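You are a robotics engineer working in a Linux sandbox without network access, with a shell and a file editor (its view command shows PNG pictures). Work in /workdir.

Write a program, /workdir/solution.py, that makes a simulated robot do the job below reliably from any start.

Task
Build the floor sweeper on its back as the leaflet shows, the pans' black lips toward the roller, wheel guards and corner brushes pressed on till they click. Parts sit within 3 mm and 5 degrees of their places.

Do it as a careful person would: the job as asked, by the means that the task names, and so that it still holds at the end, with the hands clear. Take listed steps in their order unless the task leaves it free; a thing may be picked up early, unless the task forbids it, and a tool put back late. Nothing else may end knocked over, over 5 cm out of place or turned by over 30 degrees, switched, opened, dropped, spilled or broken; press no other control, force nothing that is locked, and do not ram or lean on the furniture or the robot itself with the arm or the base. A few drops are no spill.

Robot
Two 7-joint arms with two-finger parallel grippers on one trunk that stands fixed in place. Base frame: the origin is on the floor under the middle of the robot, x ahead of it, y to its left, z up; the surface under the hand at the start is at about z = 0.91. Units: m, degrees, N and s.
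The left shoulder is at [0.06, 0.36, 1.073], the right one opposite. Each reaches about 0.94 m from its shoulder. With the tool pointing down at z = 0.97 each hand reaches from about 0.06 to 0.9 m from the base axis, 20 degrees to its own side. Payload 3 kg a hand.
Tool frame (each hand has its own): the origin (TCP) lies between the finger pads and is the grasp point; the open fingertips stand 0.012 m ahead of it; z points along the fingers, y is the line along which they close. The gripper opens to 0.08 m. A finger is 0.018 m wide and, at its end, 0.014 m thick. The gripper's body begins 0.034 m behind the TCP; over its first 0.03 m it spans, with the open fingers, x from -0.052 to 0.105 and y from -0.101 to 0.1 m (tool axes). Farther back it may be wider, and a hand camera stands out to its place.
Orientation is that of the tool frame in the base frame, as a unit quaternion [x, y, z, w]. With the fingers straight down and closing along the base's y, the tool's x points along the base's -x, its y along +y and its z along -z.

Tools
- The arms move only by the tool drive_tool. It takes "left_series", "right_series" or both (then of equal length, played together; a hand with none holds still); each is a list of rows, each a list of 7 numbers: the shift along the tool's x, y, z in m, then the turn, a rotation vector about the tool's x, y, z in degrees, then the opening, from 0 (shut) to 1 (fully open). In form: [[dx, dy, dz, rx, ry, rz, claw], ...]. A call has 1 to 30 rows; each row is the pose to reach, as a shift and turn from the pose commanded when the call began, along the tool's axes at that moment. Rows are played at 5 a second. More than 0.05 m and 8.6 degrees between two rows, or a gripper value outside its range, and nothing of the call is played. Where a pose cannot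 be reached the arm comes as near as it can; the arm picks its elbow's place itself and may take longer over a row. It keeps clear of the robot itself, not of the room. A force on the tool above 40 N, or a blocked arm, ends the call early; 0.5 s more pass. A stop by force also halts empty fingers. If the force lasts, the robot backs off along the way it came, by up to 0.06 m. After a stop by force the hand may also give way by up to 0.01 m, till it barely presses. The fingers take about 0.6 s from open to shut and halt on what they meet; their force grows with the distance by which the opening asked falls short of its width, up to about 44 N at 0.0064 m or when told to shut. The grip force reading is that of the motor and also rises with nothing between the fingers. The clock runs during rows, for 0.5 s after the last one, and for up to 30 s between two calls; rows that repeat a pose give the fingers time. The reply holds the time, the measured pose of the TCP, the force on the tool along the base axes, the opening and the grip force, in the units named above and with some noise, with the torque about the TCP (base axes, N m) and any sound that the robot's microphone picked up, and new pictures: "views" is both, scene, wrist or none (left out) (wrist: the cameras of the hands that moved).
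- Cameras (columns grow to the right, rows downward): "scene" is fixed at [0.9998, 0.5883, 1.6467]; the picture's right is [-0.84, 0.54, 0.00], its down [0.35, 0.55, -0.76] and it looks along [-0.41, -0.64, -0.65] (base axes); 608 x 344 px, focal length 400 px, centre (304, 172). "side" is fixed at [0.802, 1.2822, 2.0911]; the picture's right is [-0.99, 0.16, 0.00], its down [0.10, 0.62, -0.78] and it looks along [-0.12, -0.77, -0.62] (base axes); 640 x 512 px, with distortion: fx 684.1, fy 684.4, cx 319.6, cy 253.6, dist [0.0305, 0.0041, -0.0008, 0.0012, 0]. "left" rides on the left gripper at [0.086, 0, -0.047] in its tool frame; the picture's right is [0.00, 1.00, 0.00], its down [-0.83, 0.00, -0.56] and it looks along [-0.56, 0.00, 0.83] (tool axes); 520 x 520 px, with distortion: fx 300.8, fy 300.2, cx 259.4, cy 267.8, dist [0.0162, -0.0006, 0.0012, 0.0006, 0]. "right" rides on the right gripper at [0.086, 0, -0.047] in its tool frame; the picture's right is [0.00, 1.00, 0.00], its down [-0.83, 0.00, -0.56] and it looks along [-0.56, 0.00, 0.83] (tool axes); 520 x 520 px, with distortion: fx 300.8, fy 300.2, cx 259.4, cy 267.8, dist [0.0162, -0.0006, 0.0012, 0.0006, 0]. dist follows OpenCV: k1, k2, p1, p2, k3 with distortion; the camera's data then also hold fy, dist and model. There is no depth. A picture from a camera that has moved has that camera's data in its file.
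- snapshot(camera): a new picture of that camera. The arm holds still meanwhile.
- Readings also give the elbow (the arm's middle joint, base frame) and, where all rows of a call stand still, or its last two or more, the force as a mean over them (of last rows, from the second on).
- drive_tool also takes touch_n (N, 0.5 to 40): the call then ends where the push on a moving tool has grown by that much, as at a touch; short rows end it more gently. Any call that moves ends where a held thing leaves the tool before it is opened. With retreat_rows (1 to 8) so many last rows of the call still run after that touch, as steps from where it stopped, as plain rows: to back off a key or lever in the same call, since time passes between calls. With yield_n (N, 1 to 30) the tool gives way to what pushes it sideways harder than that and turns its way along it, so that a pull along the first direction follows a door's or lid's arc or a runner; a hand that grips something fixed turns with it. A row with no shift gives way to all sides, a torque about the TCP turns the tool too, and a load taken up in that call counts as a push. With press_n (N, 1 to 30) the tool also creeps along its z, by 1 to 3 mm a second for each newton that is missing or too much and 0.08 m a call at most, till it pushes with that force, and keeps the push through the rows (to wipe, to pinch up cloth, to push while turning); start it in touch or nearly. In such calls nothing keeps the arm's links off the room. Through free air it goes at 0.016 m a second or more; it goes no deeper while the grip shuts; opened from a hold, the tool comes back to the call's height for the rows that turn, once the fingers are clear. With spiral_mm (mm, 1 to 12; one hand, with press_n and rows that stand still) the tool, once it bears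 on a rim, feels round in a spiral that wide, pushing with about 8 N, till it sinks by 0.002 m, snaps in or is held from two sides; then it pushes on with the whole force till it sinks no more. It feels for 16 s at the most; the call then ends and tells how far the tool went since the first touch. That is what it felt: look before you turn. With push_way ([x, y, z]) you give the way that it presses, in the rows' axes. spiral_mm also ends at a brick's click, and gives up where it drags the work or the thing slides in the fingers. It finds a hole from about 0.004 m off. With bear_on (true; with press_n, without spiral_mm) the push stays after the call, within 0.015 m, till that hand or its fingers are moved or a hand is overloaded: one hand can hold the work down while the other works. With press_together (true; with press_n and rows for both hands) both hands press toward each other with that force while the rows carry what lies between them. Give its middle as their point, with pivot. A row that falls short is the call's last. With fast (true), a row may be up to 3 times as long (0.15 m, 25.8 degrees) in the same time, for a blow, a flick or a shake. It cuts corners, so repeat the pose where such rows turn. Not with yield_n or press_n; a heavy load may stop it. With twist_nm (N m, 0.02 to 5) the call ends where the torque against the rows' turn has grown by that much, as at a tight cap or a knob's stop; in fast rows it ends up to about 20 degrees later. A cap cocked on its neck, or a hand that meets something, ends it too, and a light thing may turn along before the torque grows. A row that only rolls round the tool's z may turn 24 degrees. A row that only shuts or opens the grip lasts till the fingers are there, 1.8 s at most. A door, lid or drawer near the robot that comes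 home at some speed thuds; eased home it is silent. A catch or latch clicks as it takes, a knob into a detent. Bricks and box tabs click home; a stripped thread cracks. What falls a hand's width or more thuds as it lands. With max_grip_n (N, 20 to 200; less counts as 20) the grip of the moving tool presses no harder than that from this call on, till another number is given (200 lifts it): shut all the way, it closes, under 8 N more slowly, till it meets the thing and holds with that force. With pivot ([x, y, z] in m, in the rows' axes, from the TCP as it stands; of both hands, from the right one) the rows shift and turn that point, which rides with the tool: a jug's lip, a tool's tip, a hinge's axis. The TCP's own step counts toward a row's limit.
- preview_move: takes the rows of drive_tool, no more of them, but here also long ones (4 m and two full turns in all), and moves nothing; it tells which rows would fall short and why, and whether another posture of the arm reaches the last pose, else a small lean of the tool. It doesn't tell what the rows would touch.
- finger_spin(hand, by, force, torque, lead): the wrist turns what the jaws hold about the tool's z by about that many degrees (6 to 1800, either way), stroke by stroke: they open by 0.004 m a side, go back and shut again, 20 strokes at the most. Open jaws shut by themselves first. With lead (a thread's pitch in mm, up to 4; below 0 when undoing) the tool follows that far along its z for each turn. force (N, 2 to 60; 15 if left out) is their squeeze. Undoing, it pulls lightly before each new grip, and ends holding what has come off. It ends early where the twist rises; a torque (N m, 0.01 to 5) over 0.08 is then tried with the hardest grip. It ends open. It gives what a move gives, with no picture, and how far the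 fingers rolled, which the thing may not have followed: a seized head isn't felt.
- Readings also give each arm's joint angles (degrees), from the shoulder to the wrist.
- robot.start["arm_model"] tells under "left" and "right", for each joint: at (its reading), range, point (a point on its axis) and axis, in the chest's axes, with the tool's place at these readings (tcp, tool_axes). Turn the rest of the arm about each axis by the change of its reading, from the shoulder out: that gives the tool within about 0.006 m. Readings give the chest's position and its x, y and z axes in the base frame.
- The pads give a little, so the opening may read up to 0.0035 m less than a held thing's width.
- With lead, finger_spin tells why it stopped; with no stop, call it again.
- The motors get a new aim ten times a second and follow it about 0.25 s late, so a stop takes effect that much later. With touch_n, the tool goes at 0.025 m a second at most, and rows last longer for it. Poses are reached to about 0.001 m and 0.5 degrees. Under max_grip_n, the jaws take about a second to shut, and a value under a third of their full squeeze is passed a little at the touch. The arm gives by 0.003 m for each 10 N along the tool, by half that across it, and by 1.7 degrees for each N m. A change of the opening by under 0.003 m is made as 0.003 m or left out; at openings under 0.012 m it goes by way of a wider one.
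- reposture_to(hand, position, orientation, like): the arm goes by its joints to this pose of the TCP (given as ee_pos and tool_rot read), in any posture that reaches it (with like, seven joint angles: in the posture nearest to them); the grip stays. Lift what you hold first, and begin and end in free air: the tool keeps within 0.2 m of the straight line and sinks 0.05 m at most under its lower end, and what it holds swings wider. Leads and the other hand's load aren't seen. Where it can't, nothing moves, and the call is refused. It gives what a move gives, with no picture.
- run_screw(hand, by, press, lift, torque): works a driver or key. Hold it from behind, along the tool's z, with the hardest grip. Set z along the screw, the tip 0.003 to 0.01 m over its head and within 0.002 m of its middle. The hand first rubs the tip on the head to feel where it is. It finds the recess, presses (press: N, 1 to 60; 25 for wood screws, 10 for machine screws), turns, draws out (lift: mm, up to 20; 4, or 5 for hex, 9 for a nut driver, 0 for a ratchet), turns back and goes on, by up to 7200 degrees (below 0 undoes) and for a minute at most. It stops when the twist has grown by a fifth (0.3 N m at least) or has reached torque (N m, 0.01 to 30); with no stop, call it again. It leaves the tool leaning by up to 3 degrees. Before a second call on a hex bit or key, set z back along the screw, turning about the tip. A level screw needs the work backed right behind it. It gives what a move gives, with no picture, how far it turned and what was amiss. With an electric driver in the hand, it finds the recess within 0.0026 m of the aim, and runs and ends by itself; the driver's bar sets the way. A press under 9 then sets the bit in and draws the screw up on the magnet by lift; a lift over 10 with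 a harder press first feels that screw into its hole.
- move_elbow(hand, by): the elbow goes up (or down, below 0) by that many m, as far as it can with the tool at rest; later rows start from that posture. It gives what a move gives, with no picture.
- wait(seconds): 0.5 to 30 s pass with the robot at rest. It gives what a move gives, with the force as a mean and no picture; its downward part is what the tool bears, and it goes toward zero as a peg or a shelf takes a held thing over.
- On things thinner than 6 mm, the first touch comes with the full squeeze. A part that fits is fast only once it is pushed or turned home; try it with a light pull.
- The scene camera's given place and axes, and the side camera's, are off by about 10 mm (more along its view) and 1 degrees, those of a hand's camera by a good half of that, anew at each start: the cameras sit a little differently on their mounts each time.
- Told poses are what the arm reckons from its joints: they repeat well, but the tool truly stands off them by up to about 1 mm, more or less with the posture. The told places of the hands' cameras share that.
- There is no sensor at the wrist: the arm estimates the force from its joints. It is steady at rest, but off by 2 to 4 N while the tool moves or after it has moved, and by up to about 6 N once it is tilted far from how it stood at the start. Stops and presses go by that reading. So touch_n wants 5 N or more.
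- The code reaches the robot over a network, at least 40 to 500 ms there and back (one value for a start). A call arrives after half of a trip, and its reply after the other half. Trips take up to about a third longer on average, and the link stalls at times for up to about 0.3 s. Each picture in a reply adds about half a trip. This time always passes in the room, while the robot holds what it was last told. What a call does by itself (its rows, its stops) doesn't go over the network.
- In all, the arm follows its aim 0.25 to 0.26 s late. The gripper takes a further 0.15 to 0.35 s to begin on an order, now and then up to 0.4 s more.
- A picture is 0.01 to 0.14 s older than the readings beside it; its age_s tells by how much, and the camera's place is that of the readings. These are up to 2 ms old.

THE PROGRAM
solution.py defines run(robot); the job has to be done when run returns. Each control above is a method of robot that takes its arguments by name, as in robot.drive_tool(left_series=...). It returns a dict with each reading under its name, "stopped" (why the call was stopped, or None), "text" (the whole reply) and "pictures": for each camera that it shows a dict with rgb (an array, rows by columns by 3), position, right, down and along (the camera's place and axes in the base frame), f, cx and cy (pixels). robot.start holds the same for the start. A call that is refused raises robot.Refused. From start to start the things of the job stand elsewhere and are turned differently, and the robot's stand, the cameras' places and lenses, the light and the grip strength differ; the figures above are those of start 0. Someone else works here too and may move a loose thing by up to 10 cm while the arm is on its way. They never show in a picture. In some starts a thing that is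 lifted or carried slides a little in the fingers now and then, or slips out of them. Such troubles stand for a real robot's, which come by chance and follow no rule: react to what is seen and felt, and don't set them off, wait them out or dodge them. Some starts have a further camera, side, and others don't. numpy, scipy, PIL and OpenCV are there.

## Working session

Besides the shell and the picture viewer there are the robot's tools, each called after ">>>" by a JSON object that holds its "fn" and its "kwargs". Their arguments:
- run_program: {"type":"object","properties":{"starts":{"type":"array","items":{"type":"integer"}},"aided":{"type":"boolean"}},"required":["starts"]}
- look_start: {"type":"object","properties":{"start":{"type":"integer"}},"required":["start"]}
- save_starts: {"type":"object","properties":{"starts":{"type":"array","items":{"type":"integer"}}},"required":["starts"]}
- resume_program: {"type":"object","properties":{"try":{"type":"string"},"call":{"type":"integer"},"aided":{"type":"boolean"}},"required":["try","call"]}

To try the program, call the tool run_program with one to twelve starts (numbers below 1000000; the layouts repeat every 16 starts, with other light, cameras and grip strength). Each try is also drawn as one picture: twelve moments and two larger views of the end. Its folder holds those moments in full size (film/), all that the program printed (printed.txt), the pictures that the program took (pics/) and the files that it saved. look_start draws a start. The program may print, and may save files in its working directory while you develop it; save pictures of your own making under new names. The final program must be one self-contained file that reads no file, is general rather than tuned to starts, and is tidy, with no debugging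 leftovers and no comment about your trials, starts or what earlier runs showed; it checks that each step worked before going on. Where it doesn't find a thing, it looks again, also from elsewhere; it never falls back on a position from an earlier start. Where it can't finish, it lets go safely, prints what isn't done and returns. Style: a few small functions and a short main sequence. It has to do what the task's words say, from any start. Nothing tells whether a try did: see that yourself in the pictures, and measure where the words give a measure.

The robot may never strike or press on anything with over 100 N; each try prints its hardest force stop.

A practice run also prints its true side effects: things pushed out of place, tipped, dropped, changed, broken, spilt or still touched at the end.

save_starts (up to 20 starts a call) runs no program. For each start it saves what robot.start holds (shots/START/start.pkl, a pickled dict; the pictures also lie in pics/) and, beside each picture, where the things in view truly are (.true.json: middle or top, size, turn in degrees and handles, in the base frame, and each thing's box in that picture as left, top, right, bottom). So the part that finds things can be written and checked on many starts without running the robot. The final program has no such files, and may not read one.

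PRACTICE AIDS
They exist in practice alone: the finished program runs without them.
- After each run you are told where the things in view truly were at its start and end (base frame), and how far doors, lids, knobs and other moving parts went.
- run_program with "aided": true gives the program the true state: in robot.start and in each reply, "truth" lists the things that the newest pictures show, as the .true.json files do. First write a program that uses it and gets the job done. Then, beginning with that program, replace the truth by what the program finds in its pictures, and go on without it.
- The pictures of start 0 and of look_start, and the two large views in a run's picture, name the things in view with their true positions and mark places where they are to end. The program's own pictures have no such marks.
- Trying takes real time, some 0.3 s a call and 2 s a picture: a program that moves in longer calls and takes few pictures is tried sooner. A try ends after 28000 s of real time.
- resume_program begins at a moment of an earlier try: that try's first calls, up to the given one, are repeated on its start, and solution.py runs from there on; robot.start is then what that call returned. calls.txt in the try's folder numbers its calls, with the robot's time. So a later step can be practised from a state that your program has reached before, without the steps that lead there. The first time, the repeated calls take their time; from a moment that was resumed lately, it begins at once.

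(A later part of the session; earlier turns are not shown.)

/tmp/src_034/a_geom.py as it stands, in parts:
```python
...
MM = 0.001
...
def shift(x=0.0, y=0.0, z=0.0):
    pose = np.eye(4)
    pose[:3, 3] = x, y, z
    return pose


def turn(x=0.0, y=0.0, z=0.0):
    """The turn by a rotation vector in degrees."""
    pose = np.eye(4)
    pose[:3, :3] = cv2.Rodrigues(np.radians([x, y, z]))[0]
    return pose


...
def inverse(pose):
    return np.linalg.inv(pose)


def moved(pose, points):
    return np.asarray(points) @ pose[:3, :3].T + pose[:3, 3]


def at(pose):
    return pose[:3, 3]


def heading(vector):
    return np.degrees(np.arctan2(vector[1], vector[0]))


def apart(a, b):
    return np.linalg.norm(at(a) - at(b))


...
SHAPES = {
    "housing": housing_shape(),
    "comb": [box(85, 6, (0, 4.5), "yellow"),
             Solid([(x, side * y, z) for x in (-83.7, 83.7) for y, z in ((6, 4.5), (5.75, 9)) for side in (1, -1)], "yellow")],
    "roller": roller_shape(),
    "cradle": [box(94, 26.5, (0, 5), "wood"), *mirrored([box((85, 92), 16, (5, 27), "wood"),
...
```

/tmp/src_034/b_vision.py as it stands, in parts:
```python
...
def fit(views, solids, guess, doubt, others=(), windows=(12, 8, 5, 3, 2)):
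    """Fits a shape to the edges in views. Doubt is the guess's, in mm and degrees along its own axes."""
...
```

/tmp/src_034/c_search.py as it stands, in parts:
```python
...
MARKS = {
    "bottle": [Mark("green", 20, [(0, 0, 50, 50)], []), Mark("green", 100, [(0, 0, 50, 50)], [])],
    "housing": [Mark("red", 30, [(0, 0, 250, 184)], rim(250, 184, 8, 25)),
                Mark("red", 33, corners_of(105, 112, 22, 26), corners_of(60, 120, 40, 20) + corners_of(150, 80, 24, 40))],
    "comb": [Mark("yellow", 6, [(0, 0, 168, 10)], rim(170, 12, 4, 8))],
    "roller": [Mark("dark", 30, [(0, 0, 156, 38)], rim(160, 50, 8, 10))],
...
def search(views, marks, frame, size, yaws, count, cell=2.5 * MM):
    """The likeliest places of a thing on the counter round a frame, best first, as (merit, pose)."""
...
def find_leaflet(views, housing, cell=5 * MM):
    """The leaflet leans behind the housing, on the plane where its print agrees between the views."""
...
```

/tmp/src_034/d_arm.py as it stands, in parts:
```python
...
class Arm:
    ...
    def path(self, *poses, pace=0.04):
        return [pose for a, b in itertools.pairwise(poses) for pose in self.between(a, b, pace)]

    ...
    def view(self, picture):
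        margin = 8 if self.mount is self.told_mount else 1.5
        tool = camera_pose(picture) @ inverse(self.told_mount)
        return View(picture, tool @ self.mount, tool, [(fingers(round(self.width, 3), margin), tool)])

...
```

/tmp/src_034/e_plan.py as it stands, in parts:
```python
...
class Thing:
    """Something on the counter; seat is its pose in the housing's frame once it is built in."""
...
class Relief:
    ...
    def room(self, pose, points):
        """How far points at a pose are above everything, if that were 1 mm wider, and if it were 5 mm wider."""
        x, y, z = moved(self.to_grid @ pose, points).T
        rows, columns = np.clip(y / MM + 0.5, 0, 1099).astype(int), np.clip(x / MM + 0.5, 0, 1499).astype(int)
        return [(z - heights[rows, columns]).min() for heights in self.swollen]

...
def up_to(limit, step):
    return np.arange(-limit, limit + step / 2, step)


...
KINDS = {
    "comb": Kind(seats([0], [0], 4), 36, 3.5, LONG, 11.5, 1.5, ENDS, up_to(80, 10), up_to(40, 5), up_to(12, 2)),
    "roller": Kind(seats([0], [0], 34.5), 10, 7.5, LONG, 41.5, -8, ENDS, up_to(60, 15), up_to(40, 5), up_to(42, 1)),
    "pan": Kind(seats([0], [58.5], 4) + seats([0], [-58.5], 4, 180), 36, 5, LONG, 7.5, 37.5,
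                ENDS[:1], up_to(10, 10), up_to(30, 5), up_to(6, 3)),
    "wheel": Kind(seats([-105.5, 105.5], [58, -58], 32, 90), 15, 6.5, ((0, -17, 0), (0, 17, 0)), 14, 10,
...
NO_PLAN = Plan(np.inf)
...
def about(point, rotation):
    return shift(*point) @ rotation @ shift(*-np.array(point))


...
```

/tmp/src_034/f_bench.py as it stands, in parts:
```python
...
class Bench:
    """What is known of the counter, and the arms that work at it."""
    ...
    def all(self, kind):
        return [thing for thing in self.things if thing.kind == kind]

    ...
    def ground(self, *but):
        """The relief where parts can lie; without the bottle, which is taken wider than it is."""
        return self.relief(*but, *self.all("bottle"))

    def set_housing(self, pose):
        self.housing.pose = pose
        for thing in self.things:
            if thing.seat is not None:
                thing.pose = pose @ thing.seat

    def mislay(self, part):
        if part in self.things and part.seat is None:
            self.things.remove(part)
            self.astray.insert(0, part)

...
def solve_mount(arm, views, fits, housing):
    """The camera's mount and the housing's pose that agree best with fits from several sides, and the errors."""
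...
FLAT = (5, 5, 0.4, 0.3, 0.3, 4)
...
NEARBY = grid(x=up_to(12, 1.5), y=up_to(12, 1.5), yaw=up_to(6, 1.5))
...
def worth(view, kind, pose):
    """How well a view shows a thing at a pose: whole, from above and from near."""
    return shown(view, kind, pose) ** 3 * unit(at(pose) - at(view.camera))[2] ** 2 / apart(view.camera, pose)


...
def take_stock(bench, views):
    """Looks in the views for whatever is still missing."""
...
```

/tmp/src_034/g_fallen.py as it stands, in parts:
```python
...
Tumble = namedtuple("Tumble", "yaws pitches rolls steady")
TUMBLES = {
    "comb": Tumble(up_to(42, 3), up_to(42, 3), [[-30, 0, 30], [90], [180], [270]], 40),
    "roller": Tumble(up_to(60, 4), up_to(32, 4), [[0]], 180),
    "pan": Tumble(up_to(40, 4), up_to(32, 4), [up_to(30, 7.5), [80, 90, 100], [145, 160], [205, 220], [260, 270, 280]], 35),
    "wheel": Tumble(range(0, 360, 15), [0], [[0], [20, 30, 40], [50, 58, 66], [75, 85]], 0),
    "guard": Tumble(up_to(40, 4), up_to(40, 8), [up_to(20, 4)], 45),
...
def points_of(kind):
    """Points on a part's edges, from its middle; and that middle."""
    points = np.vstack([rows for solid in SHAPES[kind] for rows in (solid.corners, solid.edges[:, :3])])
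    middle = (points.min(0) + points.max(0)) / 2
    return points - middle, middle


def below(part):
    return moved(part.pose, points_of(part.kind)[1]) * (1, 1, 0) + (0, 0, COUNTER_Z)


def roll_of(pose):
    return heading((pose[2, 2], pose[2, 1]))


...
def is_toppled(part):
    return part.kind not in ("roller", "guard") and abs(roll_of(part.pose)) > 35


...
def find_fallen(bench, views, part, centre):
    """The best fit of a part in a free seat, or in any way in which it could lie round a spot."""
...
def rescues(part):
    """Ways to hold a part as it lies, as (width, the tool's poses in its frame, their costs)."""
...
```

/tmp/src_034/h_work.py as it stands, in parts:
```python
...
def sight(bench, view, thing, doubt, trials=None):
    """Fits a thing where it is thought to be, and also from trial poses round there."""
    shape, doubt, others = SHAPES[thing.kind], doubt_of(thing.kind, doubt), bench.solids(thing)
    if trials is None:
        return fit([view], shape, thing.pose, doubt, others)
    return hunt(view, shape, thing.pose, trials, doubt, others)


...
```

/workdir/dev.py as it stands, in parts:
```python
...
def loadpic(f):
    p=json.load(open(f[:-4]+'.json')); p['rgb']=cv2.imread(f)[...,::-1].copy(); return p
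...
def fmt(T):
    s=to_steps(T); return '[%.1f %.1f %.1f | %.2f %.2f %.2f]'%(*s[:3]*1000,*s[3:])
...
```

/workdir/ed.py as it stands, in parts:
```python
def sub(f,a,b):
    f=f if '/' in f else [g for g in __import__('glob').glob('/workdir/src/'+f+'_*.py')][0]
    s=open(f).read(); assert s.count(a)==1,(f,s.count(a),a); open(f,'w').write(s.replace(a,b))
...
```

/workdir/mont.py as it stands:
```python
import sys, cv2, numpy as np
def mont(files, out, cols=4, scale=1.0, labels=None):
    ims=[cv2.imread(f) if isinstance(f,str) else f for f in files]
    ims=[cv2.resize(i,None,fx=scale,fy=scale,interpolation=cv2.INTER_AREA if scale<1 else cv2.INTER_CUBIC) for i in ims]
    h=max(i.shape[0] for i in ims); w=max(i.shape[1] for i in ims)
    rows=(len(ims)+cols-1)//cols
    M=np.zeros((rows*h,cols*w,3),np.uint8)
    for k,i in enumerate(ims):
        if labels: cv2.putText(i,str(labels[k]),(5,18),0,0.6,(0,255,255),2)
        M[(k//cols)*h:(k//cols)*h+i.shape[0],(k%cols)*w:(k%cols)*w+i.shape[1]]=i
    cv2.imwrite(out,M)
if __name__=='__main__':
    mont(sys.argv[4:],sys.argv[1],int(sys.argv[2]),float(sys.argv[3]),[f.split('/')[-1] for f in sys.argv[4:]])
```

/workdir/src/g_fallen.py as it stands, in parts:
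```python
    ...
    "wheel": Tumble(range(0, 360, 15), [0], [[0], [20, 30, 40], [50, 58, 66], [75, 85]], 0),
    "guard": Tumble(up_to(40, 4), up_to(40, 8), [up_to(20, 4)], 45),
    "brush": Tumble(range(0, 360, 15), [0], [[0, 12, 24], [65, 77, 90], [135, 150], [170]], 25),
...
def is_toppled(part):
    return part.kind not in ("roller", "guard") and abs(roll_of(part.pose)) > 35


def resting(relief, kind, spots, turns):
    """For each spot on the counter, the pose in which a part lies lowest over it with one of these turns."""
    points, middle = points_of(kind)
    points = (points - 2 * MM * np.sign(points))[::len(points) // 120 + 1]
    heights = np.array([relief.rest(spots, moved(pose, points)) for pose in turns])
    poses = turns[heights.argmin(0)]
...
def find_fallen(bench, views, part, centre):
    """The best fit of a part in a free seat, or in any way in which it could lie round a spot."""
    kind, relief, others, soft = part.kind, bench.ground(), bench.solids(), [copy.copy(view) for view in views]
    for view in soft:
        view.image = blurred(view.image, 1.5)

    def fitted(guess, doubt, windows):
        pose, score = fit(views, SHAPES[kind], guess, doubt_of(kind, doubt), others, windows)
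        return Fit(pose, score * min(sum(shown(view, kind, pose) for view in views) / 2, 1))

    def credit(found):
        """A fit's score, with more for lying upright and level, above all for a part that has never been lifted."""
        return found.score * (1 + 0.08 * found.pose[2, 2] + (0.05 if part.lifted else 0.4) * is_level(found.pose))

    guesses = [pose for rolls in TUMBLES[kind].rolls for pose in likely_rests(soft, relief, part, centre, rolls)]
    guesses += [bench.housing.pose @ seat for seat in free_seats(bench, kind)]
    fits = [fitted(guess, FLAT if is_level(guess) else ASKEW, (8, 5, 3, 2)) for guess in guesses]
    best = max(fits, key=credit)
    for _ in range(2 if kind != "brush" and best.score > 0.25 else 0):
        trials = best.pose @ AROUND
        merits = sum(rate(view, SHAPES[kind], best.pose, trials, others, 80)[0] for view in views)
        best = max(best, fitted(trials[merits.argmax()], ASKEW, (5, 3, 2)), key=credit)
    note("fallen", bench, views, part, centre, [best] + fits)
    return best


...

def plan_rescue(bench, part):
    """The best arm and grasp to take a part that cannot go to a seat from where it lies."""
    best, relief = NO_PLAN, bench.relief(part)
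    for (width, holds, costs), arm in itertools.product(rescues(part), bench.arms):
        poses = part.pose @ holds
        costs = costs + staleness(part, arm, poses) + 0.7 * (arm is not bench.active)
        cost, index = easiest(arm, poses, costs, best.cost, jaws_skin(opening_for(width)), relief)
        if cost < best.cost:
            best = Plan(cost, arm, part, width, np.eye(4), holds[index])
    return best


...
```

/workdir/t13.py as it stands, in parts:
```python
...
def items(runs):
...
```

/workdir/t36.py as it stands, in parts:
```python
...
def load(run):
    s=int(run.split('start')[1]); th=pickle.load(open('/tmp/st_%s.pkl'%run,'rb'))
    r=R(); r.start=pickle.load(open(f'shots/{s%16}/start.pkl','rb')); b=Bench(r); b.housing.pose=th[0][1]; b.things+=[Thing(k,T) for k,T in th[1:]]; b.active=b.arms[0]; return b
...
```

```bash
cd /workdir && sed -n 200,316p src/f_bench.py; echo ------; cat build.sh final.sh; echo -----; cat x/debug.py; echo -----; cat x/res.py; echo -----; cat x/drop.py; echo ----; cat dev.py; sed -n 133,150p src/h_work.py
```

```text
def shown(view, kind, pose):
    """The share of a thing at a pose that lies in a view, clear of the fingers."""
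    pixels, inside = view.project(moved(pose, np.vstack([solid.corners for solid in SHAPES[kind]])))
    return np.mean(inside * sample(view.clear, pixels[None])[0])


def worth(view, kind, pose):
    """How well a view shows a thing at a pose: whole, from above and from near."""
    return shown(view, kind, pose) ** 3 * unit(at(pose) - at(view.camera))[2] ** 2 / apart(view.camera, pose)


def measure(views, kind, guess, doubt, others, trials=NEARBY):
    """Fits a thing in the two views that show it best. Returns the better pose with their mean score."""
    worths = np.array([worth(view, kind, guess) for view in views])
    fits = [hunt(views[k], SHAPES[kind], guess, guess @ trials, doubt_of(kind, doubt), others, 1)
            for k in np.argsort(-worths)[:2] if worths[k] >= 0.5 * worths.max()]
    return max(fits, key=lambda found: found.score)._replace(score=np.mean([found.score for found in fits]))


def is_there(kind, seen, margin=0.0):
    return seen.score > (0.35 if kind == "brush" else 0.5) + margin


def is_free(relief, kind, pose):
    """Whether nothing known stands where this thing is to be."""
    tops = np.vstack([(solid.corners + solid.middle) / 2 for solid in SHAPES[kind] if solid.radius > 12 * MM])
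    return relief.room(pose, tops)[0] > -2 * MM


def missing(bench, kind):
    return (len(KINDS[kind].seats) if kind in KINDS else 1) - len(bench.all(kind))


def discover(bench, views, kind):
    """Adds the missing things of a kind to the bench, as far as the views show them lying on the counter."""
    relief, found = bench.ground(), []
    for merit, place in search(views, MARKS[kind], bench.housing.pose @ shift(y=0.08), (0.55, 0.33),
                               range(-90, 90, YAW_STEPS[kind]), missing(bench, kind) + 4, 3 * MM):
        for guess in (place @ rest for rest in RESTS.get(kind, [np.eye(4)])):
            if merit > 0.1 and is_free(relief, kind, guess):
                loads = [(SHAPES[part], guess @ where) for part, where in HOLDERS.get(kind, [])]
                seen = measure(views, kind, guess, FLAT, bench.solids() + loads)
                found.append((merit * seen.score, seen))
    note("discover", bench, kind, found)
    for merit, seen in sorted(found, key=first, reverse=True):
        if merit > 0.08 and is_there(kind, seen) and missing(bench, kind) and is_free(bench.ground(), kind, seen.pose):
            bench.things.append(Thing(kind, seen.pose))


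def unpack(bench, views, holder):
    """Adds the parts that lie in a holder to the bench."""
    for kind, place in HOLDERS[holder.kind]:
        guess = holder.pose @ place
        if missing(bench, kind) and all(apart(guess, part.pose) > 0.02 for part in bench.all(kind)):
            seen = measure(views, kind, guess, SNUG, bench.solids(), CLOSE)
            note("discover", bench, kind, [(seen.score, seen)])
            if seen.score > 0.4:
                bench.things.append(Thing(kind, seen.pose))


def take_stock(bench, views):
    """Looks in the views for whatever is still missing."""
    for kind in (*HOLDERS, "guard", "pan", "comb", "brush", "roller"):
        if missing(bench, kind):
            discover(bench, views, kind)
        for holder in bench.all(kind) if kind in HOLDERS else []:
            unpack(bench, views, holder)


def look_over(bench, arm, turns):
    """Views of the counter round the housing, where this arm is the nearest."""
    spots = [(-0.26, -0.1), (-0.26, 0.03), (-0.26, 0.16), (-0.03, 0.18), (0, -0.15),
             (0.2, -0.1), (0.34, -0.1), (0.34, 0.05), (0.33, 0.22), (0.18, 0.13)]
    targets = [moved(bench.housing.pose, (x, y, 0.02)) for x, y in spots]
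    return [view for target in targets if arm is min(bench.arms, key=lambda a: np.linalg.norm(a.shoulder - target))
            for view in bench.inspect(arm, target, turns)]


def look_at_leaflet(bench, arm):
    """Finds the tall things behind the housing, from three views side by side."""
    frame, views = bench.housing.pose, []
    for x in (-0.06, 0.06, 0.18):
        poses = [stance(moved(frame, (x, y, 0.17)), heading(frame[:3, 1]), (0, -30, 0)) for y in (0, 0.05, -0.06, 0.1)]
        for pose in [pose for pose in poses if arm.reaches(pose)][:1]:
            bench.travel(arm, pose)
            views.append(arm.look())
    bench.things.append(Thing("leaflet", find_leaflet(views, frame)))
    merit, pose = search(views, MARKS["bottle"], frame @ shift(y=0.25), (0.55, 0.25), [0], 1, 5 * MM)[0]
    if merit > 0.4:
        bench.things.append(Thing("bottle", pose))
    return views


def survey(bench):
    """Calibrates the hands that reach the housing, and finds everything on the counter."""
    for arm in bench.arms:
        arm.move(shift(z=min(CEILING - at(arm.pose)[2], 0)) @ arm.pose)
    bench.housing.pose = glimpse_housing(bench)
    bench.arms.sort(key=lambda arm: np.linalg.norm(arm.shoulder - at(bench.housing.pose)))
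    bench.active, views = bench.arms[1], []
    bench.arms = [arm for arm in bench.arms if np.linalg.norm(arm.shoulder - at(bench.housing.pose)) < 0.85]
    for arm in list(bench.arms):
        of_housing = calibrate(bench, arm) or calibrate(bench, arm)
        if not of_housing:
            print(f"the {arm.side} hand's camera could not be calibrated, so that hand stays idle")
            bench.arms.remove(arm)
            continue
        views += of_housing
        if not bench.all("leaflet"):
            views += look_at_leaflet(bench, arm)
        views += look_over(bench, arm, (0, 40, -40))
    if not views:
        raise Trouble("the housing is not to be seen")
    note("views", bench, views)
    take_stock(bench, views)
------
#!/bin/bash
# build.sh [extra files]: joins the modules into solution.py
cd /workdir; cat src/[a-y]_*.py "$@" > solution.py; python3 -m py_compile solution.py; wc -l solution.py
#!/bin/bash
# joins the modules into solution.py without the debug hooks
cd /workdir; cat src/[a-y]_*.py | grep -v '^ *note(' > solution.py; python3 -m py_compile solution.py; wc -l solution.py; python3 chk.py
grep -n 'note(\|say(\|open(\|truth\|pickle' solution.py
-----


import pickle, time, sys
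LOG = open("log.txt", "w", buffering=1)
def fmt(T):
    s = to_steps(T); return '[%.1f %.1f %.1f | %.2f %.2f %.2f]' % (*s[:3] * 1000, *s[3:])
def say(*a): print(*a, file=LOG)
COUNT = itertools.count()
LAST = [None, None]
def keep(tag, view, things, others, truth=()):
    k = next(COUNT)
    pic = dict(view.picture); pic["rgb"] = LAST[1] if view is LAST[0] else cv2.imencode(".png", pic["rgb"])[1]
    if view is not LAST[0]: LAST[:] = view, k
    names = {id(v): n for n, v in SHAPES.items()}
    pickle.dump(dict(tag=tag, pic=pic, camera=view.camera, tool=view.tool, blind=[([(s.corners / MM) for s in ss], T) for ss, T in view.blind],
                     things=things, truth=list(truth), others=[(names[id(s)], T) for s, T in others]), open("k%03d_%s.pkl" % (k, tag), "wb"))
    return k
def note(what, *a):
    if what == "calibrated":
        arm, H, misses, fits = a
        say("cal", arm.side, fmt(inverse(arm.told_mount) @ arm.mount), fmt(H), misses.round(2), [round(float(f.score), 2) for f in fits])
    elif what == "discover":
        b, kind, found = a
        say("  ", kind, *["%.2f/%.2f(%d,%d)" % (m, f.score, *(at(inverse(b.housing.pose) @ f.pose)[:2] * 1000)) for m, f in sorted(found, key=first, reverse=True)[:7]])
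    elif what == "views":
        b, views = a
        for v in views: keep("survey", v, [(t.kind, t.pose) for t in b.things], [])
        say("views", len(views), [(t.kind, fmt(inverse(b.housing.pose) @ t.pose)) for t in b.things[1:]])
    elif what == "coarse":
        pass
    elif what == "fallen":
        b, views, part, centre, fits = a
        fits = sorted(fits, key=lambda f: -f.score); mid = points_of(part.kind)[1]
        ks = [keep("fallen_" + part.kind, v, [(part.kind, fits[0].pose), (part.kind, part.pose)], b.solids(), TRUTH) for v in views] if fits[0].score > 0.3 or not FAR[0] else []
        loc = lambda p: tuple((moved(inverse(b.housing.pose), p) * 1000).round().astype(int).tolist())
        say("fallen", part.kind, ks, "round", loc(centre), *["%.2f%s r%d" % (f.score, loc(moved(f.pose, mid)), roll_of(f.pose)) for f in fits[:4]],
            "T", [(loc(t["centre"]), t["tilt"]) for t in TRUTH if t["name"].endswith(part.kind) and np.linalg.norm(np.subtract(t["centre"], centre)) < 0.15])
    elif what == "fit":
        view, kind, guess, found, others = a
        f = sys._getframe(2); f = f.f_back if f.f_code.co_name == "<listcomp>" else f; tag = f.f_code.co_name.split("_")[-1].replace("housing", f.f_code.co_name[:4])
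        k = keep(tag + "_" + kind, view, [(kind, found.pose), (kind, guess)], others, TRUTH)
        mid = moved(found.pose, (0, 0, MID[kind] * MM)); tr = [np.subtract(t["centre"], mid) for t in TRUTH if t["name"].endswith(kind)]
        d = min(tr, key=np.linalg.norm) @ found.pose[:3, :3] * 1000 if tr else None
        say("   k%d" % k, tag, kind, "%.2f" % found.score, fmt(inverse(guess) @ found.pose), "" if d is None else "T%s" % d.round().astype(int))
    else:
        say(what, *[fmt(x) if isinstance(x, np.ndarray) and x.shape == (4, 4) else round(x, 4) if isinstance(x, float) else x for x in a])
MID = dict(comb=4.5, roller=0, pan=24, wheel=0, guard=7, brush=12, housing=24.5, rack=18)
TRUTH = []
FAR = [False]
_run = run
class Spy:
    def __init__(s, robot): s.r = robot; s.start = robot.start; s.Refused = robot.Refused
    def __getattr__(s, n): return getattr(s.r, n)
    def snapshot(s, **k):
        r = s.r.snapshot(**k); t = r.get("truth")
        if t: TRUTH[:] = t["things"] if isinstance(t, dict) and "things" in t else [x for v in t.values() for x in (v["things"] if isinstance(v, dict) else v)] if isinstance(t, dict) else t
        return r
    def drive_tool(s, **k):
        r = s.r.drive_tool(**k); st = r["stopped"]
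        if r.get("heard"): say("      HEARD", r["heard"])
        if st and "as much as was asked" not in st: say("      STOP", r["clock"], st[:260])
        if "spiral_mm" in k: say("      SPIRAL", [l for l in r["text"].split("\n") if not l.startswith(("left", "right", "chest", "clock"))])
        return r
def run(robot): _run(Spy(robot))
_sight = sight
def sight(bench, view, thing, doubt, trials=None):
    found = _sight(bench, view, thing, doubt, trials)
    note("fit", view, thing.kind, thing.pose, found, bench.solids(thing))
    return found
-----


STOP_AFTER = ("comb", "roller")
def unfinished(bench):
    return [kind for kind in STOP_AFTER if free_seats(bench, kind)]
def run(robot):
    s = Spy(robot); s.start = dict(robot.start)
    s.start["pictures"] = {c: robot.snapshot(camera=c)["pictures"][c] for c in ("left", "right")}
    if "arm_model" not in s.start: s.start["arm_model"] = pickle.load(open("/workdir/shots/1/start.pkl", "rb"))["arm_model"]
    _run(s)
-----


import random, traceback
RNG = random.Random()
DROP = [None]
DROPPED = set()
_lift, _drive = lift, Spy.drive_tool
CHANCE = dict(comb=0, roller=0, pan=0, wheel=0, guard=0, brush=0.4)
def lift(bench, way):
    key = way.part.kind, len(free_seats(bench, way.part.kind))
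    DROP[0] = None
    if key not in DROPPED and RNG.random() < CHANCE[key[0]]:
        DROP[:] = ["carry", bench, way.arm, way.part.kind]
    DROPPED.add(key)
    return _lift(bench, way)
def drive(s, **k):
    names = [f.name for f in traceback.extract_stack()]
    key = [n for n in k if n.endswith("_series")][0]; rows = k[key]
    if DROP[0] in names and len(rows) > 4 and "check_hold" not in names:
        _, bench, arm, kind = DROP
        cut = RNG.randrange(max(len(rows) - 6, 0), len(rows) - 2) if DROP[0] == "lift" else RNG.randrange(0, len(rows) - 2)
        say("SABOTAGE", kind, DROP[0], cut, len(rows)); DROP[0] = None
        rows = [r[:6] + [r[6] if i < cut else (arm.width + 0.005) / OPEN] for i, r in enumerate(rows[:cut + 4])]
        _drive(s, **{key: rows})
        r = _drive(s, **{key: [[0, 0, 0, 0, 0, 0, 0]] * 5}); r["stopped"] = "the held thing left the tool"
        s.snapshot(camera="scene"); seen = list(TRUTH); s.snapshot(camera=arm.side)
        seen += [t for t in TRUTH if t["centre"] not in [u["centre"] for u in seen]]
        for t in seen:
            if t["name"].endswith(kind) or kind == "comb" and "comb" in t["name"]:
                say("   LANDED", (moved(inverse(bench.housing.pose), t["centre"]) * 1000).round(), "yaw", t["yaw"], "tilt", t["tilt"], t["foot_top_z"])
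        return r
    return _drive(s, **k)
Spy.drive_tool = drive
_build = build
def build(bench):
    for _ in range(5):
        _build(bench)
        if not unfinished(bench): return
        kind = unfinished(bench)[0]; say("GAVE UP", kind)
        put_back(bench)
        for p in bench.all(kind):
            if p.seat is not None: p.clicked = True
        if free_seats(bench, kind):
            seat = free_seats(bench, kind)[0]
            if not missing(bench, kind): bench.things.remove([p for p in bench.all(kind) if p.seat is None][-1])
            bench.things.append(Thing(kind, bench.housing.pose @ seat, seat, True))
----
import glob,json,pickle,cv2,numpy as np,time
from mont import mont
exec(''.join(open(f).read() for f in sorted(glob.glob('/workdir/src/[a-y]_*.py'))))
def loadpic(f):
    p=json.load(open(f[:-4]+'.json')); p['rgb']=cv2.imread(f)[...,::-1].copy(); return p
def draw(view,things,others=(),zoom=1.0,g=0.75,crop=None):
    im=(np.clip(view.image[...,::-1]*0.8,0,1)**g*255).astype(np.uint8)
    im=cv2.resize(im,None,fx=zoom,fy=zoom,interpolation=cv2.INTER_CUBIC); allp=[]
    for s,T in things:
        E=outline(view,s,T,[o for o in things if o[1] is not T]+list(others)); pts=E.points
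        if not len(pts): continue
        f,a,c=find_edges(view,E,T,3); px=view.project(moved(T,pts))[0]; m=abs(((f-px)*a).sum(1)); allp.append(px)
        for p,mm,cc in zip(px,m,c):
            cv2.circle(im,tuple(int(round(((q+.5)*zoom-.5)*16)) for q in p),16,(0,255,0) if mm<1.0 and cc>.5 else (0,255,255) if mm<1.5 and cc>.3 else (255,0,255),-1,cv2.LINE_AA,4)
    if crop and allp:
        c=(np.vstack(allp).mean(0)*zoom).astype(int); c=np.clip(c,crop//2,np.array(im.shape[1::-1])-crop//2); im=im[c[1]-crop//2:c[1]+crop//2,c[0]-crop//2:c[0]+crop//2]
    return np.ascontiguousarray(im)
def fmt(T):
    s=to_steps(T); return '[%.1f %.1f %.1f | %.2f %.2f %.2f]'%(*s[:3]*1000,*s[3:])
def truth(i):
    th={}
    for c in ('scene','side','left','right'):
        for f in glob.glob(f'/workdir/shots/{i%16}/pics/000_{c}.true.json'):
            for t in json.load(open(f))['things']: th[(t['name'],tuple(t['centre']))]=t
    o={}
    for t in th.values():
        k=t['name'].split()[-1]; o.setdefault(k,[]).append(shift(*t['centre'][:2],0.91)@turn(z=t['yaw']))
    return o
def loadk(f):
    d=pickle.load(open(f,'rb')); p=d['pic']; 
    if isinstance(p['rgb'],int): p['rgb']=pickle.load(open(glob.glob(f.rsplit('/',1)[0]+'/k%03d_*'%p['rgb'])[0],'rb'))['pic']['rgb']
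    p['rgb']=cv2.imdecode(p['rgb'],1)
    v=View(p,d['camera'],d['tool'],[([Solid(c,'vague') for c in ss],T) for ss,T in d['blind']]); v.tag=d['tag']
    v.things=d['things']; v.truth=d.get('truth'); v.others=[(SHAPES[k],T) for k,T in d['others']]; return v
def kf(run,k): return glob.glob(f'/workdir/runs/{run}/k{k:03d}_*.pkl')[0]

def taking(way):
    """The tool's pose that takes the part where it now lies."""
    return way.part.pose @ way.twin @ way.grasp


def reach_for(bench, way):
    """Brings the open fingers round a part. Returns False, without that, if it now lies badly for the plan."""
    arm, part = way.arm, way.part
    bench.use(arm)
    for view in bench.inspect(arm, at(part.pose), (0, 40, -40, 80, -80)) if part.kind == "roller" else []:
        locate(bench, view, part)
    arm.opening = opening_for(way.width, way.nudge)
    bench.travel(arm, hovering(arm, taking(way)))
    for _ in range(3):
        distance = locate(bench, arm.look(), part)
        if not arm.reaches(taking(way)) or hazard(taking(way), jaws_skin(arm.opening), bench.relief(part)) == np.inf:
            return False
```

```bash
cd /workdir && cat runs/035_start171/pics/264_left.json; ls runs/035_start171/pics/*.png | head -30 | xargs -n1 basename | tr '\n' ' '; sed -n 95,236p src/b_vision.py; cat ed.py
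```

```text
{"position": [0.5889, 0.1065, 1.1544], "right": [0.4289, 0.9034, -0.0043], "down": [0.8763, -0.415, 0.2448], "along": [0.2194, -0.1088, -0.9695], "f": 300.8, "cx": 259.4, "cy": 267.8, "fy": 300.2, "dist": [0.0162, -0.0006, 0.0012, 0.0006, 0], "model": "radial", "age_s": 0.029}000_left.png 000_right.png 000_scene.png 000_side.png 003_scene.png 007_left.png 010_left.png 012_left.png 015_left.png 019_left.png 021_left.png 024_left.png 028_left.png 030_left.png 033_left.png 036_left.png 038_left.png 040_left.png 043_left.png 046_left.png 048_left.png 055_right.png 058_right.png 062_right.png 066_right.png 069_right.png 071_right.png 074_right.png 076_right.png 079_right.png         return (*SIGNATURES[front], 0)
    if front in UNSURE:
        return 0.33, 0.33, 0.33, 1
    return None


def outline(view, solids, pose, others):
    """The edges of a shape that the view should show."""
    edges = np.vstack([solid.edges for solid in solids])
    front = np.repeat([solid.material for solid in solids], [len(solid.edges) for solid in solids])
    points, along, normal_a, normal_b = np.split(edges, 4, axis=1)
    sight = points - moved(inverse(pose), at(view.camera))
    faces_a, faces_b = (normal_a * sight).sum(1) < 0, (normal_b * sight).sum(1) < 0
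    crease = faces_a & faces_b & (((normal_a * normal_b).sum(1) < 0.1) & (front == "grey"))
    keep = ((faces_a != faces_b) | crease) & view.project(moved(pose, points))[1]
    points, along, sight, front, crease = points[keep], along[keep], sight[keep], front[keep], crease[keep]
    outward = unit(np.cross(along, sight))
    outward *= np.sign((outward * (normal_a + normal_b)[keep]).sum(1))[:, None]
    distance = np.linalg.norm(sight, axis=1)
    beside = points + outward * (1.5 * distance / view.focal[0])[:, None]
    reach, material = first_hits(at(view.camera), moved(pose, np.r_[points, beside]),
                                 [(solids, pose), *others, *view.blind])
    (reach_on, reach_beside), behind = np.split(reach, 2), material[len(points):]
    signatures = [signature(a, b) for a, b in zip(front, behind)]
    flush = (front == behind) & ~crease & (reach_beside < distance + 3 * MM)
    keep = (reach_on > distance - 0.7 * MM) & (reach_beside > distance - 4 * MM) & (behind != "vague") & ~flush
    keep &= np.array([s is not None for s in signatures], bool)
    return Outline(points[keep], along[keep], outward[keep], np.array([s for s, k in zip(signatures, keep) if k]).reshape(-1, 4))


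def in_picture(view, edges, pose):
    """The pixels of edges at a pose, and the ways along them and out across them."""
    pixels, ahead, beside = (view.project(moved(pose, edges.points + way * 0.1 * MM))[0]
                             for way in (0, edges.along, edges.outward))
    along = unit(ahead - pixels)
    across = along[:, ::-1] * [1, -1]
    return pixels, along, across * np.sign((across * (beside - pixels)).sum(1))[:, None]


def contrast(inner, outer, signatures):
    """How far the colour falls from inside an edge to outside it, in the way that is expected there."""
    fall = ((inner - outer) * signatures[..., :3]).sum(-1)
    return np.where(signatures[..., 3] > 0, abs(fall), fall)


def differ(inner, outer, signatures):
    """How surely the broad colours on the two sides of edges differ as expected, and not by shading alone."""
    mix = signatures[..., :3] - signatures[..., :3].mean(-1, keepdims=True)
    a, b = ((colour * mix).sum(-1) / (colour.sum(-1) + 0.3) for colour in (inner, outer))
    hue = ramp((a - b + 0.015) / (np.maximum(abs(a), abs(b)) + 0.015), 0.3, 0.5)
    return hue * ramp(contrast(inner, outer, signatures) / (inner + outer + 0.3).mean(-1), 0, 0.02)


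def share(found, edges):
    """The share of the edges that were found, where those along y weigh as much as all others."""
    weights = np.c_[edges.along[:, 1] ** 2, 1 - edges.along[:, 1] ** 2]
    return np.sqrt(((found @ weights + 0.15) / (weights.sum(0) + 0.5)).prod(-1))


def find_edges(view, edges, pose, window):
    """Looks across each expected edge: the pixel found, the way across it, and how clear it is."""
    pixels, along, across = in_picture(view, edges, pose)
    steps = np.arange(-window - 7, window + 8)
    line = pixels[:, None] + steps[None, :, None] * across[:, None]
    colours = sum(sample(view.image, line + k * along[:, None]) for k in (-1.5, 0, 1.5)) / 3
    broad, signatures = uniform_filter1d(colours, 5, axis=1), edges.signatures[:, None]
    fall = contrast(colours[:, 5:-7], colours[:, 7:-5], signatures)
    clarity = fall[:, 1:-1] / (colours[:, 7:-7].mean(2) + 0.15)
    clarity = np.clip(clarity, 0, 0.4) * (fall[:, 1:-1] >= np.maximum(fall[:, :-2], fall[:, 2:]))
    real = differ(broad[:, 3:-11], broad[:, 11:-3], signatures)
    rows, best = np.arange(len(pixels)), (real * np.sqrt(clarity) * np.exp(-(steps[7:-7] / (window + 1)) ** 2)).argmax(1)
    before, top, after = fall[rows, best], fall[rows, best + 1], fall[rows, best + 2]
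    offset = best - window + np.clip(0.5 * (before - after) / np.minimum(before - 2 * top + after, -1e-6), -1, 1)
    return pixels + offset[:, None] * across, across, (real * ramp(clarity, 0.02, 0.08))[rows, best]


def misses(view, edges, pose, found, across):
    """How many pixels the edges that were found lie from those at a pose, and how a step of the pose moves these."""
    relative = inverse(view.camera) @ pose
    local = moved(relative, edges.points)
    pull = np.c_[across, -(across * local[:, :2]).sum(1) / local[:, 2]] * view.focal[0] / local[:, 2:] @ relative[:3, :3]
    miss = ((found - view.project(moved(pose, edges.points))[0]) * across).sum(1)
    return miss, np.c_[pull, np.radians(np.cross(edges.points, pull))]


def joined(rows):
    return [np.concatenate(column) for column in zip(*rows)]


def fit(views, solids, guess, doubt, others=(), windows=(12, 8, 5, 3, 2)):
    """Fits a shape to the edges in views. Doubt is the guess's, in mm and degrees along its own axes."""
    pose, doubt = guess, np.r_[np.array(doubt[:3]) * MM, doubt[3:]]
    for window in windows:
        seen = [(view, edges) for view in views if len((edges := outline(view, solids, pose, others)).points) >= 8]
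        if not seen:
            return Fit(guess, 0.0)
        found = [find_edges(view, edges, pose, window) for view, edges in seen]
        clarity = joined(found)[2]
        for scale in (window, window / 2, window / 4, window / 4):
            miss, slopes = joined(misses(*entry, pose, *lines[:2]) for entry, lines in zip(seen, found))
            weight = clarity / (1 + (miss / scale) ** 2) ** 2 / (1 + scale)
            normal = slopes.T @ (slopes * weight[:, None]) + np.diag(doubt ** -2)
            back = to_steps(inverse(pose) @ guess) / doubt ** 2
            pose = pose @ from_steps(np.linalg.solve(normal, slopes.T @ (weight * miss) + back))
    return Fit(pose, share(clarity * (abs(miss) < 1.5), Outline(*joined(edges for _, edges in seen))))


def grid(x=(0,), y=(0,), z=(0,), roll=(0,), pitch=(0,), yaw=(0,)):
    """All poses that these shifts in mm and turns in degrees combine to."""
    steps = np.array(list(itertools.product(x, y, z, roll, pitch, yaw)), float)
    poses = np.tile(np.eye(4), (len(steps), 1, 1))
    poses[:, :3, :3], poses[:, :3, 3] = Rotation.from_rotvec(steps[:, 3:], degrees=True).as_matrix(), steps[:, :3] * MM
    return poses


def rate(view, solids, guess, trials, others=(), count=150):
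    """For trial poses round a guess: about what share of a shape's edges the view shows, and where these lie."""
    edges = outline(view, solids, guess, others)
    if len(edges.points) < 8:
        return np.zeros(len(trials)), np.zeros((len(trials), 1))
    edges = Outline(*(rows[::len(rows) // count + 1] for rows in edges))
    across = in_picture(view, edges, guess)[2]

    def rate_some(poses):
        pixels, inside = view.project(edges.points @ poses[:, :3, :3].swapaxes(1, 2) + poses[:, None, :3, 3])
        inner, outer = (sample(view.image, pixels + side * across) for side in (-3, 3))
        clarity = ramp(contrast(inner, outer, edges.signatures) / (inner + outer + 0.3).mean(2), 0.015, 0.06)
        return share(inside * clarity * differ(inner, outer, edges.signatures), edges), (pixels * across).sum(2)

    return joined(rate_some(trials[k:k + 100]) for k in range(0, len(trials), 100))


def hunt(view, solids, guess, trials, doubt, others=(), count=3):
    """Fits a shape from a guess, and from those trial poses round it at which the view shows most of its edges."""
    fits = [fit([view], solids, guess, doubt, others, (8, 5, 3, 2))]
    merits, offsets = rate(view, solids, guess, trials, others)
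    for _ in range(count):
        best = merits.argmax()
        if merits[best] > 0:
            fits.append(fit([view], solids, trials[best], doubt, others, (6, 4, 3, 2)))
            merits[((offsets - offsets[best]) ** 2).mean(1) < 16] = 0
    return max(fits, key=lambda found: found.score)
def sub(f,a,b):
    f=f if '/' in f else [g for g in __import__('glob').glob('/workdir/src/'+f+'_*.py')][0]
    s=open(f).read(); assert s.count(a)==1,(f,s.count(a),a); open(f,'w').write(s.replace(a,b))
def cut(f,a,b,new):
    f=f if '/' in f else [g for g in __import__('glob').glob('/workdir/src/'+f+'_*.py')][0]
    s=open(f).read(); i=s.index(a); j=s.index(b,i+1) if b else len(s); open(f,'w').write(s[:i]+new+s[j:])
```

```bash
cd /workdir && cat > t60.py <<'E'
# offline state of start 171 after the slip, from the pictures of run 035
from dev import *
def note(*a): pass
D='runs/035_start171/pics/'
P=lambda n: loadpic(glob.glob(D+'%03d_*.png'%n)[0] if n else D+'000_left.png')
st=pickle.load(open('shots/11/start.pkl','rb'))
class R: start=st
b=Bench(R); arms={a.side:a for a in b.arms}
H0=shift(0.613,0.096,0.91)@turn(z=49)
H0=H0 if H0[:2,1]@at(H0)[:2]>0 else H0@turn(z=180)
shape=SHAPES['housing']
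for side,ns in (('left',(7,10,12,15,19,21,24)),('right',(55,58,62,66,69,71))):
    arm=arms[side]; views=[arm.view(P(n)) for n in ns]; H=H0
    g=[search([v],MARKS['housing'],H,(0.22,0.22),up_to(8,2),1,4*MM)[0][1] for v in views]
    fits=[fit([v],shape,q,(10,10,10,1.5,1.5,3),windows=(20,14,10,6,3,2)) for v,q in zip(views,g)]
    for _ in range(2):
        good=[k for k in range(len(fits)) if fits[k].score>0.75*max(f.score for f in fits)]
        arm.mount,H,err=solve_mount(arm,[views[k] for k in good],[fits[k] for k in good],H)
        views=[arm.view(v.picture) for v in views]; fits=[fit([v],shape,H,(3,3,3,1,1,1),windows=(8,5,3,2)) for v in views]
    print(side,fmt(inverse(arm.told_mount)@arm.mount),fmt(H),err.round(2),[round(f.score,2) for f in fits])
b.set_housing(H)
lv=[arms['left'].view(P(n)) for n in (28,30,33)]
b.things.append(Thing('leaflet',find_leaflet(lv,H)))
m,pose=search(lv,MARKS['bottle'],H@shift(y=0.25),(0.55,0.25),[0],1,5*MM)[0]; print(m)
if m>0.4: b.things.append(Thing('bottle',pose))
views=[arms['left'].view(P(n)) for n in (7,10,12,15,19,21,24,28,30,33,36,38,40,43,46,48)]+[arms['right'].view(P(n)) for n in (55,58,62,66,69,71,74,76,79,81,83)]
take_stock(b,views)
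for k in ('comb','roller','pan','wheel'):
    for p,s in zip(b.all(k),KINDS[k].seats): p.seat=s
gs=sorted(b.all('guard'),key=lambda g:-apart(g.pose,H))
gs[0].seat=min(KINDS['guard'].seats,key=lambda s:np.linalg.norm(at(H@s)[:2]-(0.685,0.176))); gs[0].clicked=True
b.set_housing(H); v=arms['left'].view(P(264)); f=sight(b,v,b.housing,FLAT,H@NEARBY); print(f.score,fmt(f.pose)); b.set_housing(f.pose)
print([(t.kind,fmt(inverse(b.housing.pose)@t.pose)) for t in b.things])
pickle.dump(dict(mounts={s:inverse(a.told_mount)@a.mount for s,a in arms.items()},things=[(t.kind,t.pose,t.seat,t.clicked) for t in b.things]),open('/workdir/state171.pkl','wb'))
E
python3 t60.py
```

```text
left [3.2 4.8 -9.9 | 0.10 -0.01 -0.20] [614.4 96.8 910.0 | -0.00 -0.00 -130.81] [0.15 0.12 0.14 0.15 0.31 0.14 0.24] [np.float64(0.92), np.float64(0.89), np.float64(0.92), np.float64(0.92), np.float64(0.91), np.float64(0.95), np.float64(0.93)]
right [-3.4 5.9 0.5 | -0.09 0.09 -0.30] [614.1 95.0 910.0 | -0.00 -0.00 -131.02] [0.18 0.29 0.26 0.29 0.15 0.3 ] [np.float64(0.93), np.float64(0.88), np.float64(0.93), np.float64(0.88), np.float64(0.93), np.float64(0.92)]
0.74187905Traceback (most recent call last):
  File "/workdir/t60.py", line 27, in <module>
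    take_stock(b,views)
    ~~~~~~~~~~^^^^^^^^^
  File "<string>", line 1181, in take_stock
  File "<string>", line 1160, in discover
NameError: name 'note' is not defined. Did you mean: 'None'?
```

```bash
cd /workdir && sed -i 's/^def note(\*a): pass/import dev; dev.note=lambda *a: None/' t60.py && python3 t60.py 2>&1 | tail -3
cat > st171.py <<'E'
from dev import *
import dev; dev.note=lambda *a: None
D='runs/035_start171/pics/'
P=lambda n: loadpic(glob.glob(D+'%03d_*.png'%n)[0])
st=pickle.load(open('shots/11/start.pkl','rb'))
class R: start=st
b=Bench(R); arms={a.side:a for a in b.arms}; S=pickle.load(open('state171.pkl','rb'))
for s,a in arms.items(): a.mount=a.told_mount@S['mounts'][s]; a.width=0.04
b.things=[Thing(*t) for t in S['things']]; b.housing=b.things[0]; b.active=arms['left']
guard=[g for g in b.all('guard') if g.seat is None][0]; guard.lifted=True
V=lambda n: arms[glob.glob(D+'%03d_*.png'%n)[0].split('_')[-1][:-4]].view(P(n))
E
cat > t61.py <<'E'
from st171 import *
b.mislay(guard); H=b.housing.pose
def show(what,*a):
    if what=='fallen':
        for f in sorted(a[4],key=lambda f:-f.score)[:12]: print('  %.2f'%f.score,(moved(inverse(H)@f.pose,(0,0,.007))*1000).round(1),'roll %.0f zz %.3f'%(roll_of(f.pose),f.pose[2,2]))
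        print('best %.2f zz %.3f'%(a[4][0].score,a[4][0].pose[2,2]))
dev.note=show
TUMBLES['guard']=TUMBLES['guard']._replace(rolls=[up_to(20,4),180+up_to(20,4)])
for ns in ((264,266,269,272,274),(279,281,283,286,288)):
    views=[V(n) for n in ns]; views=sorted(views,key=lambda v:-worth(v,'guard',guard.pose))[:4]
    t=time.time(); f=find_fallen(b,views,guard,below(guard)); print(time.time()-t, moved(f.pose,(0,0,.007)), heading(f.pose[:3,0]))
E
python3 t61.py
```

```text
0.74187905
0.8153253680490228 [616.5 97.2 910.0 | 0.05 0.10 -130.64]
[('housing', '[0.0 0.0 -0.0 | 0.00 0.00 -0.00]'), ('leaflet', '[69.3 227.4 0.3 | 0.06 -0.06 -6.38]'), ('bottle', '[-234.7 326.2 0.1 | 0.05 -0.07 -0.38]'), ('rack', '[335.0 -21.4 0.5 | -0.02 -0.18 86.69]'), ('wheel', '[-105.5 58.0 32.0 | 0.00 0.00 90.00]'), ('wheel', '[-105.5 -58.0 32.0 | 0.00 0.00 90.00]'), ('wheel', '[105.5 58.0 32.0 | 0.00 0.00 90.00]'), ('wheel', '[105.5 -58.0 32.0 | 0.00 0.00 90.00]'), ('cradle', '[-232.3 140.6 0.0 | 0.05 0.04 -5.69]'), ('roller', '[-0.0 0.0 34.5 | 0.00 0.00 -0.00]'), ('guard', '[-105.5 0.0 40.0 | 0.00 0.00 -0.00]'), ('guard', '[183.5 -6.8 0.3 | 0.08 -0.07 -3.04]'), ('pan', '[0.0 58.5 4.0 | 0.00 0.00 -0.00]'), ('pan', '[-0.0 -58.5 4.0 | 0.00 -0.00 180.00]'), ('comb', '[-0.0 0.0 4.0 | 0.00 0.00 -0.00]'), ('brush', '[51.4 178.2 0.3 | 0.09 0.00 -93.38]'), ('brush', '[-15.9 178.6 0.2 | 0.08 -0.02 -90.38]'), ('brush', '[269.4 101.8 0.4 | 0.10 -0.00 -96.38]'), ('brush', '[248.7 161.9 0.5 | 0.11 -0.01 -91.88]')]
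  0.88 [181.2   4.8   6.5] roll -180 zz -1.000
  0.88 [181.2   4.8   6.5] roll -180 zz -1.000
  0.88 [181.3   4.8  16.5] roll 0 zz 1.000
  0.88 [181.3   4.8  16.5] roll 0 zz 1.000
  0.88 [181.2   4.8   6.5] roll -180 zz -1.000
  0.59 [178.6   4.7  10.1] roll -177 zz -0.998
  0.53 [184.5   5.6   5.9] roll -180 zz -1.000
  0.51 [188.3   6.6   6.9] roll 0 zz 1.000
  0.48 [187.5   6.6   7.3] roll 0 zz 1.000
  0.46 [186.9   6.3   7.5] roll 0 zz 1.000
  0.40 [187.1   9.6   7.2] roll 0 zz 1.000
  0.29 [172.    2.4  19.3] roll -170 zz -0.983
best 0.88 zz 1.000
33.66590189933777 [ 0.50202284 -0.04360128  0.92627056] -117.39894527366694
  0.74 [181.4   4.4   6.6] roll 180 zz -1.000
  0.74 [181.4   4.4   6.6] roll 180 zz -1.000
  0.74 [181.4   4.4   6.6] roll 180 zz -1.000
  0.65 [181.9   4.5   6.7] roll 180 zz -1.000
  0.48 [188.1   6.5   6.5] roll -0 zz 1.000
  0.43 [186.9   6.4   6.9] roll -0 zz 1.000
  0.42 [186.7   6.5   7.2] roll -0 zz 1.000
  0.39 [186.2   5.2   5.5] roll 179 zz -0.996
  0.38 [183.3   5.6   7.3] roll 0 zz 1.000
  0.37 [186.7   5.7   6.1] roll -180 zz -0.997
  0.30 [182.6   5.9   7.2] roll -0 zz 1.000
  0.25 [174.2   1.5  16.5] roll 1 zz 0.852
best 0.74 zz -1.000
31.820457696914673 [ 0.50168922 -0.04331028  0.91636629] -117.39316996242879
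```

```bash
cd /workdir && cat > e35.py <<'E'
from ed import *
sub('g','''Tumble(up_to(40, 4), up_to(40, 8), [up_to(20, 4)], 45),''','''Tumble(up_to(40, 4), up_to(40, 8), [up_to(20, 4), 180 + up_to(20, 4)], 45),''')
sub('g','''    return part.kind not in ("roller", "guard") and abs(roll_of(part.pose)) > 35


def resting(relief, kind, spots, turns):
    """For each spot on the counter, the pose in which a part lies lowest over it with one of these turns."""
    points, middle = points_of(kind)
    points = (points - 2 * MM * np.sign(points))[::len(points) // 120 + 1]
''','''    return abs(roll_of(part.pose)) > {"roller": 180, "guard": 90}.get(part.kind, 35)


def core_of(kind):
    """Some points that lie 2 mm inside a part's edges, from its middle; and that middle."""
    points, middle = points_of(kind)
    return (points - 2 * MM * np.sign(points))[::len(points) // 120 + 1], middle


def turned_over(pose):
    """A guard's pose with the plate in the same place, and the boss on its other side."""
    return pose @ about((0, 0, 2 * MM), turn(x=180))


def way_up(relief, guard, pose):
    """A guard looks alike from both sides: the pose in which it neither floats nor sinks, in doubt as it last was."""
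    return min((pose, turned_over(pose)), key=lambda way: abs(relief.room(way, np.add(*core_of("guard")))[0] - 2 * MM)
               - 3 * MM * (way[2, 2] * guard.pose[2, 2] > 0))


def resting(relief, kind, spots, turns):
    """For each spot on the counter, the pose in which a part lies lowest over it with one of these turns."""
    points, middle = core_of(kind)
''')
sub('g','''[best] + fits)
    return best
''','''[best] + fits)
    return best._replace(pose=way_up(relief, part, best.pose)) if kind == "guard" else best
''')
sub('g','''def plan_rescue(bench, part):
    """The best arm and grasp to take a part that cannot go to a seat from where it lies."""
    best, relief = NO_PLAN, bench.relief(part)
    for (width, holds, costs), arm in itertools.product(rescues(part), bench.arms):
''','''def end_holds():
    """Ways to hold a guard that lies upside down: across one end, with the hand leaning outward if it can."""
    ways = np.array(list(itertools.product((80, 70), (0, 3), range(0, 50, 5), (0, 180), (90, -90))))
    poses = np.array([turn(z=end) @ shift(0, y * MM, -(z + min(lean, 25) / 10) * MM) @ turn(x=lean) @ turn(z=yaw)
                      for y, z, lean, end, yaw in ways])
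    return [(47, poses, (80 - ways[:, 0]) / 20 + ways[:, 1] / 3 + (45 - ways[:, 2]) / 5)]


def plan_rescue(bench, part):
    """The best arm and grasp to take a part that cannot go to a seat from where it lies."""
    best, relief = NO_PLAN, bench.relief(part)
    ways = end_holds() if part.kind == "guard" and is_toppled(part) else rescues(part)
    for (width, holds, costs), arm in itertools.product(ways, bench.arms):
''')
E
cp -r src /tmp/src_before35; python3 e35.py && cat > t62.py <<'E'
from st171 import *
b.mislay(guard); H=b.housing.pose
views=[V(n) for n in (264,266,269,272,274)]; views=sorted(views,key=lambda v:-worth(v,'guard',guard.pose))[:4]
import os
if not os.path.exists('/tmp/g171.pkl'):
    f=find_fallen(b,views,guard,below(guard)); pickle.dump(f.pose,open('/tmp/g171.pkl','wb'))
guard.pose=pickle.load(open('/tmp/g171.pkl','rb')); guard.fell=True; b.things.append(guard); print(fmt(inverse(H)@guard.pose),is_toppled(guard))
def show(w): 
    return 'none' if w.arm is None else '%s %.1f y%.0f lean %.0f camdown %d'%(w.arm.side,w.cost,w.grasp[1,3]*1000,np.degrees(np.arccos(w.grasp[2,2])),(guard.pose@w.grasp)[2,0]<0)
t=time.time(); w=plan_rescue(b,guard); print(show(w),time.time()-t)
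for x in (152,160,170,185,200,230):
  for y,yaw in ((0,0),(20,0),(-20,0),(0,12),(0,-12)):
    guard.pose=H@shift(x*MM,y*MM,14*MM)@turn(z=yaw)@turn(x=180)
    if b.ground(guard).room(guard.pose,np.add(*core_of('guard')))[0]<0: continue
    print(x,y,yaw,show(plan_rescue(b,guard)))
E
python3 t62.py
```

```text
[181.3 4.8 13.5 | -178.77 -20.75 1.09] True
left 4.7 y80 lean 40 camdown 0 0.38990354537963867
152 0 0 none
152 20 0 none
152 -20 0 none
160 0 0 none
160 20 0 none
160 -20 0 none
170 0 0 none
170 20 0 right 4.1 y-80 lean 45 camdown 0
170 -20 0 right 3.3 y80 lean 45 camdown 0
170 0 12 left 4.3 y80 lean 45 camdown 0
170 0 -12 right 4.9 y-80 lean 45 camdown 0
185 0 0 left 5.2 y80 lean 25 camdown 1
185 20 0 right 3.5 y-80 lean 45 camdown 0
185 -20 0 left 3.0 y80 lean 45 camdown 0
185 0 12 left 4.5 y80 lean 35 camdown 0
185 0 -12 right 4.0 y-80 lean 40 camdown 0
200 0 0 left 6.3 y70 lean 30 camdown 1
200 20 0 right 3.5 y-80 lean 45 camdown 0
200 -20 0 left 2.9 y80 lean 45 camdown 0
200 0 12 left 5.8 y80 lean 25 camdown 1
200 0 -12 left 4.9 y-70 lean 30 camdown 0
230 0 0 left 5.6 y80 lean 25 camdown 1
230 20 0 left 5.7 y80 lean 25 camdown 1
230 -20 0 left 5.0 y-80 lean 35 camdown 0
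230 0 12 left 5.8 y80 lean 25 camdown 1
```

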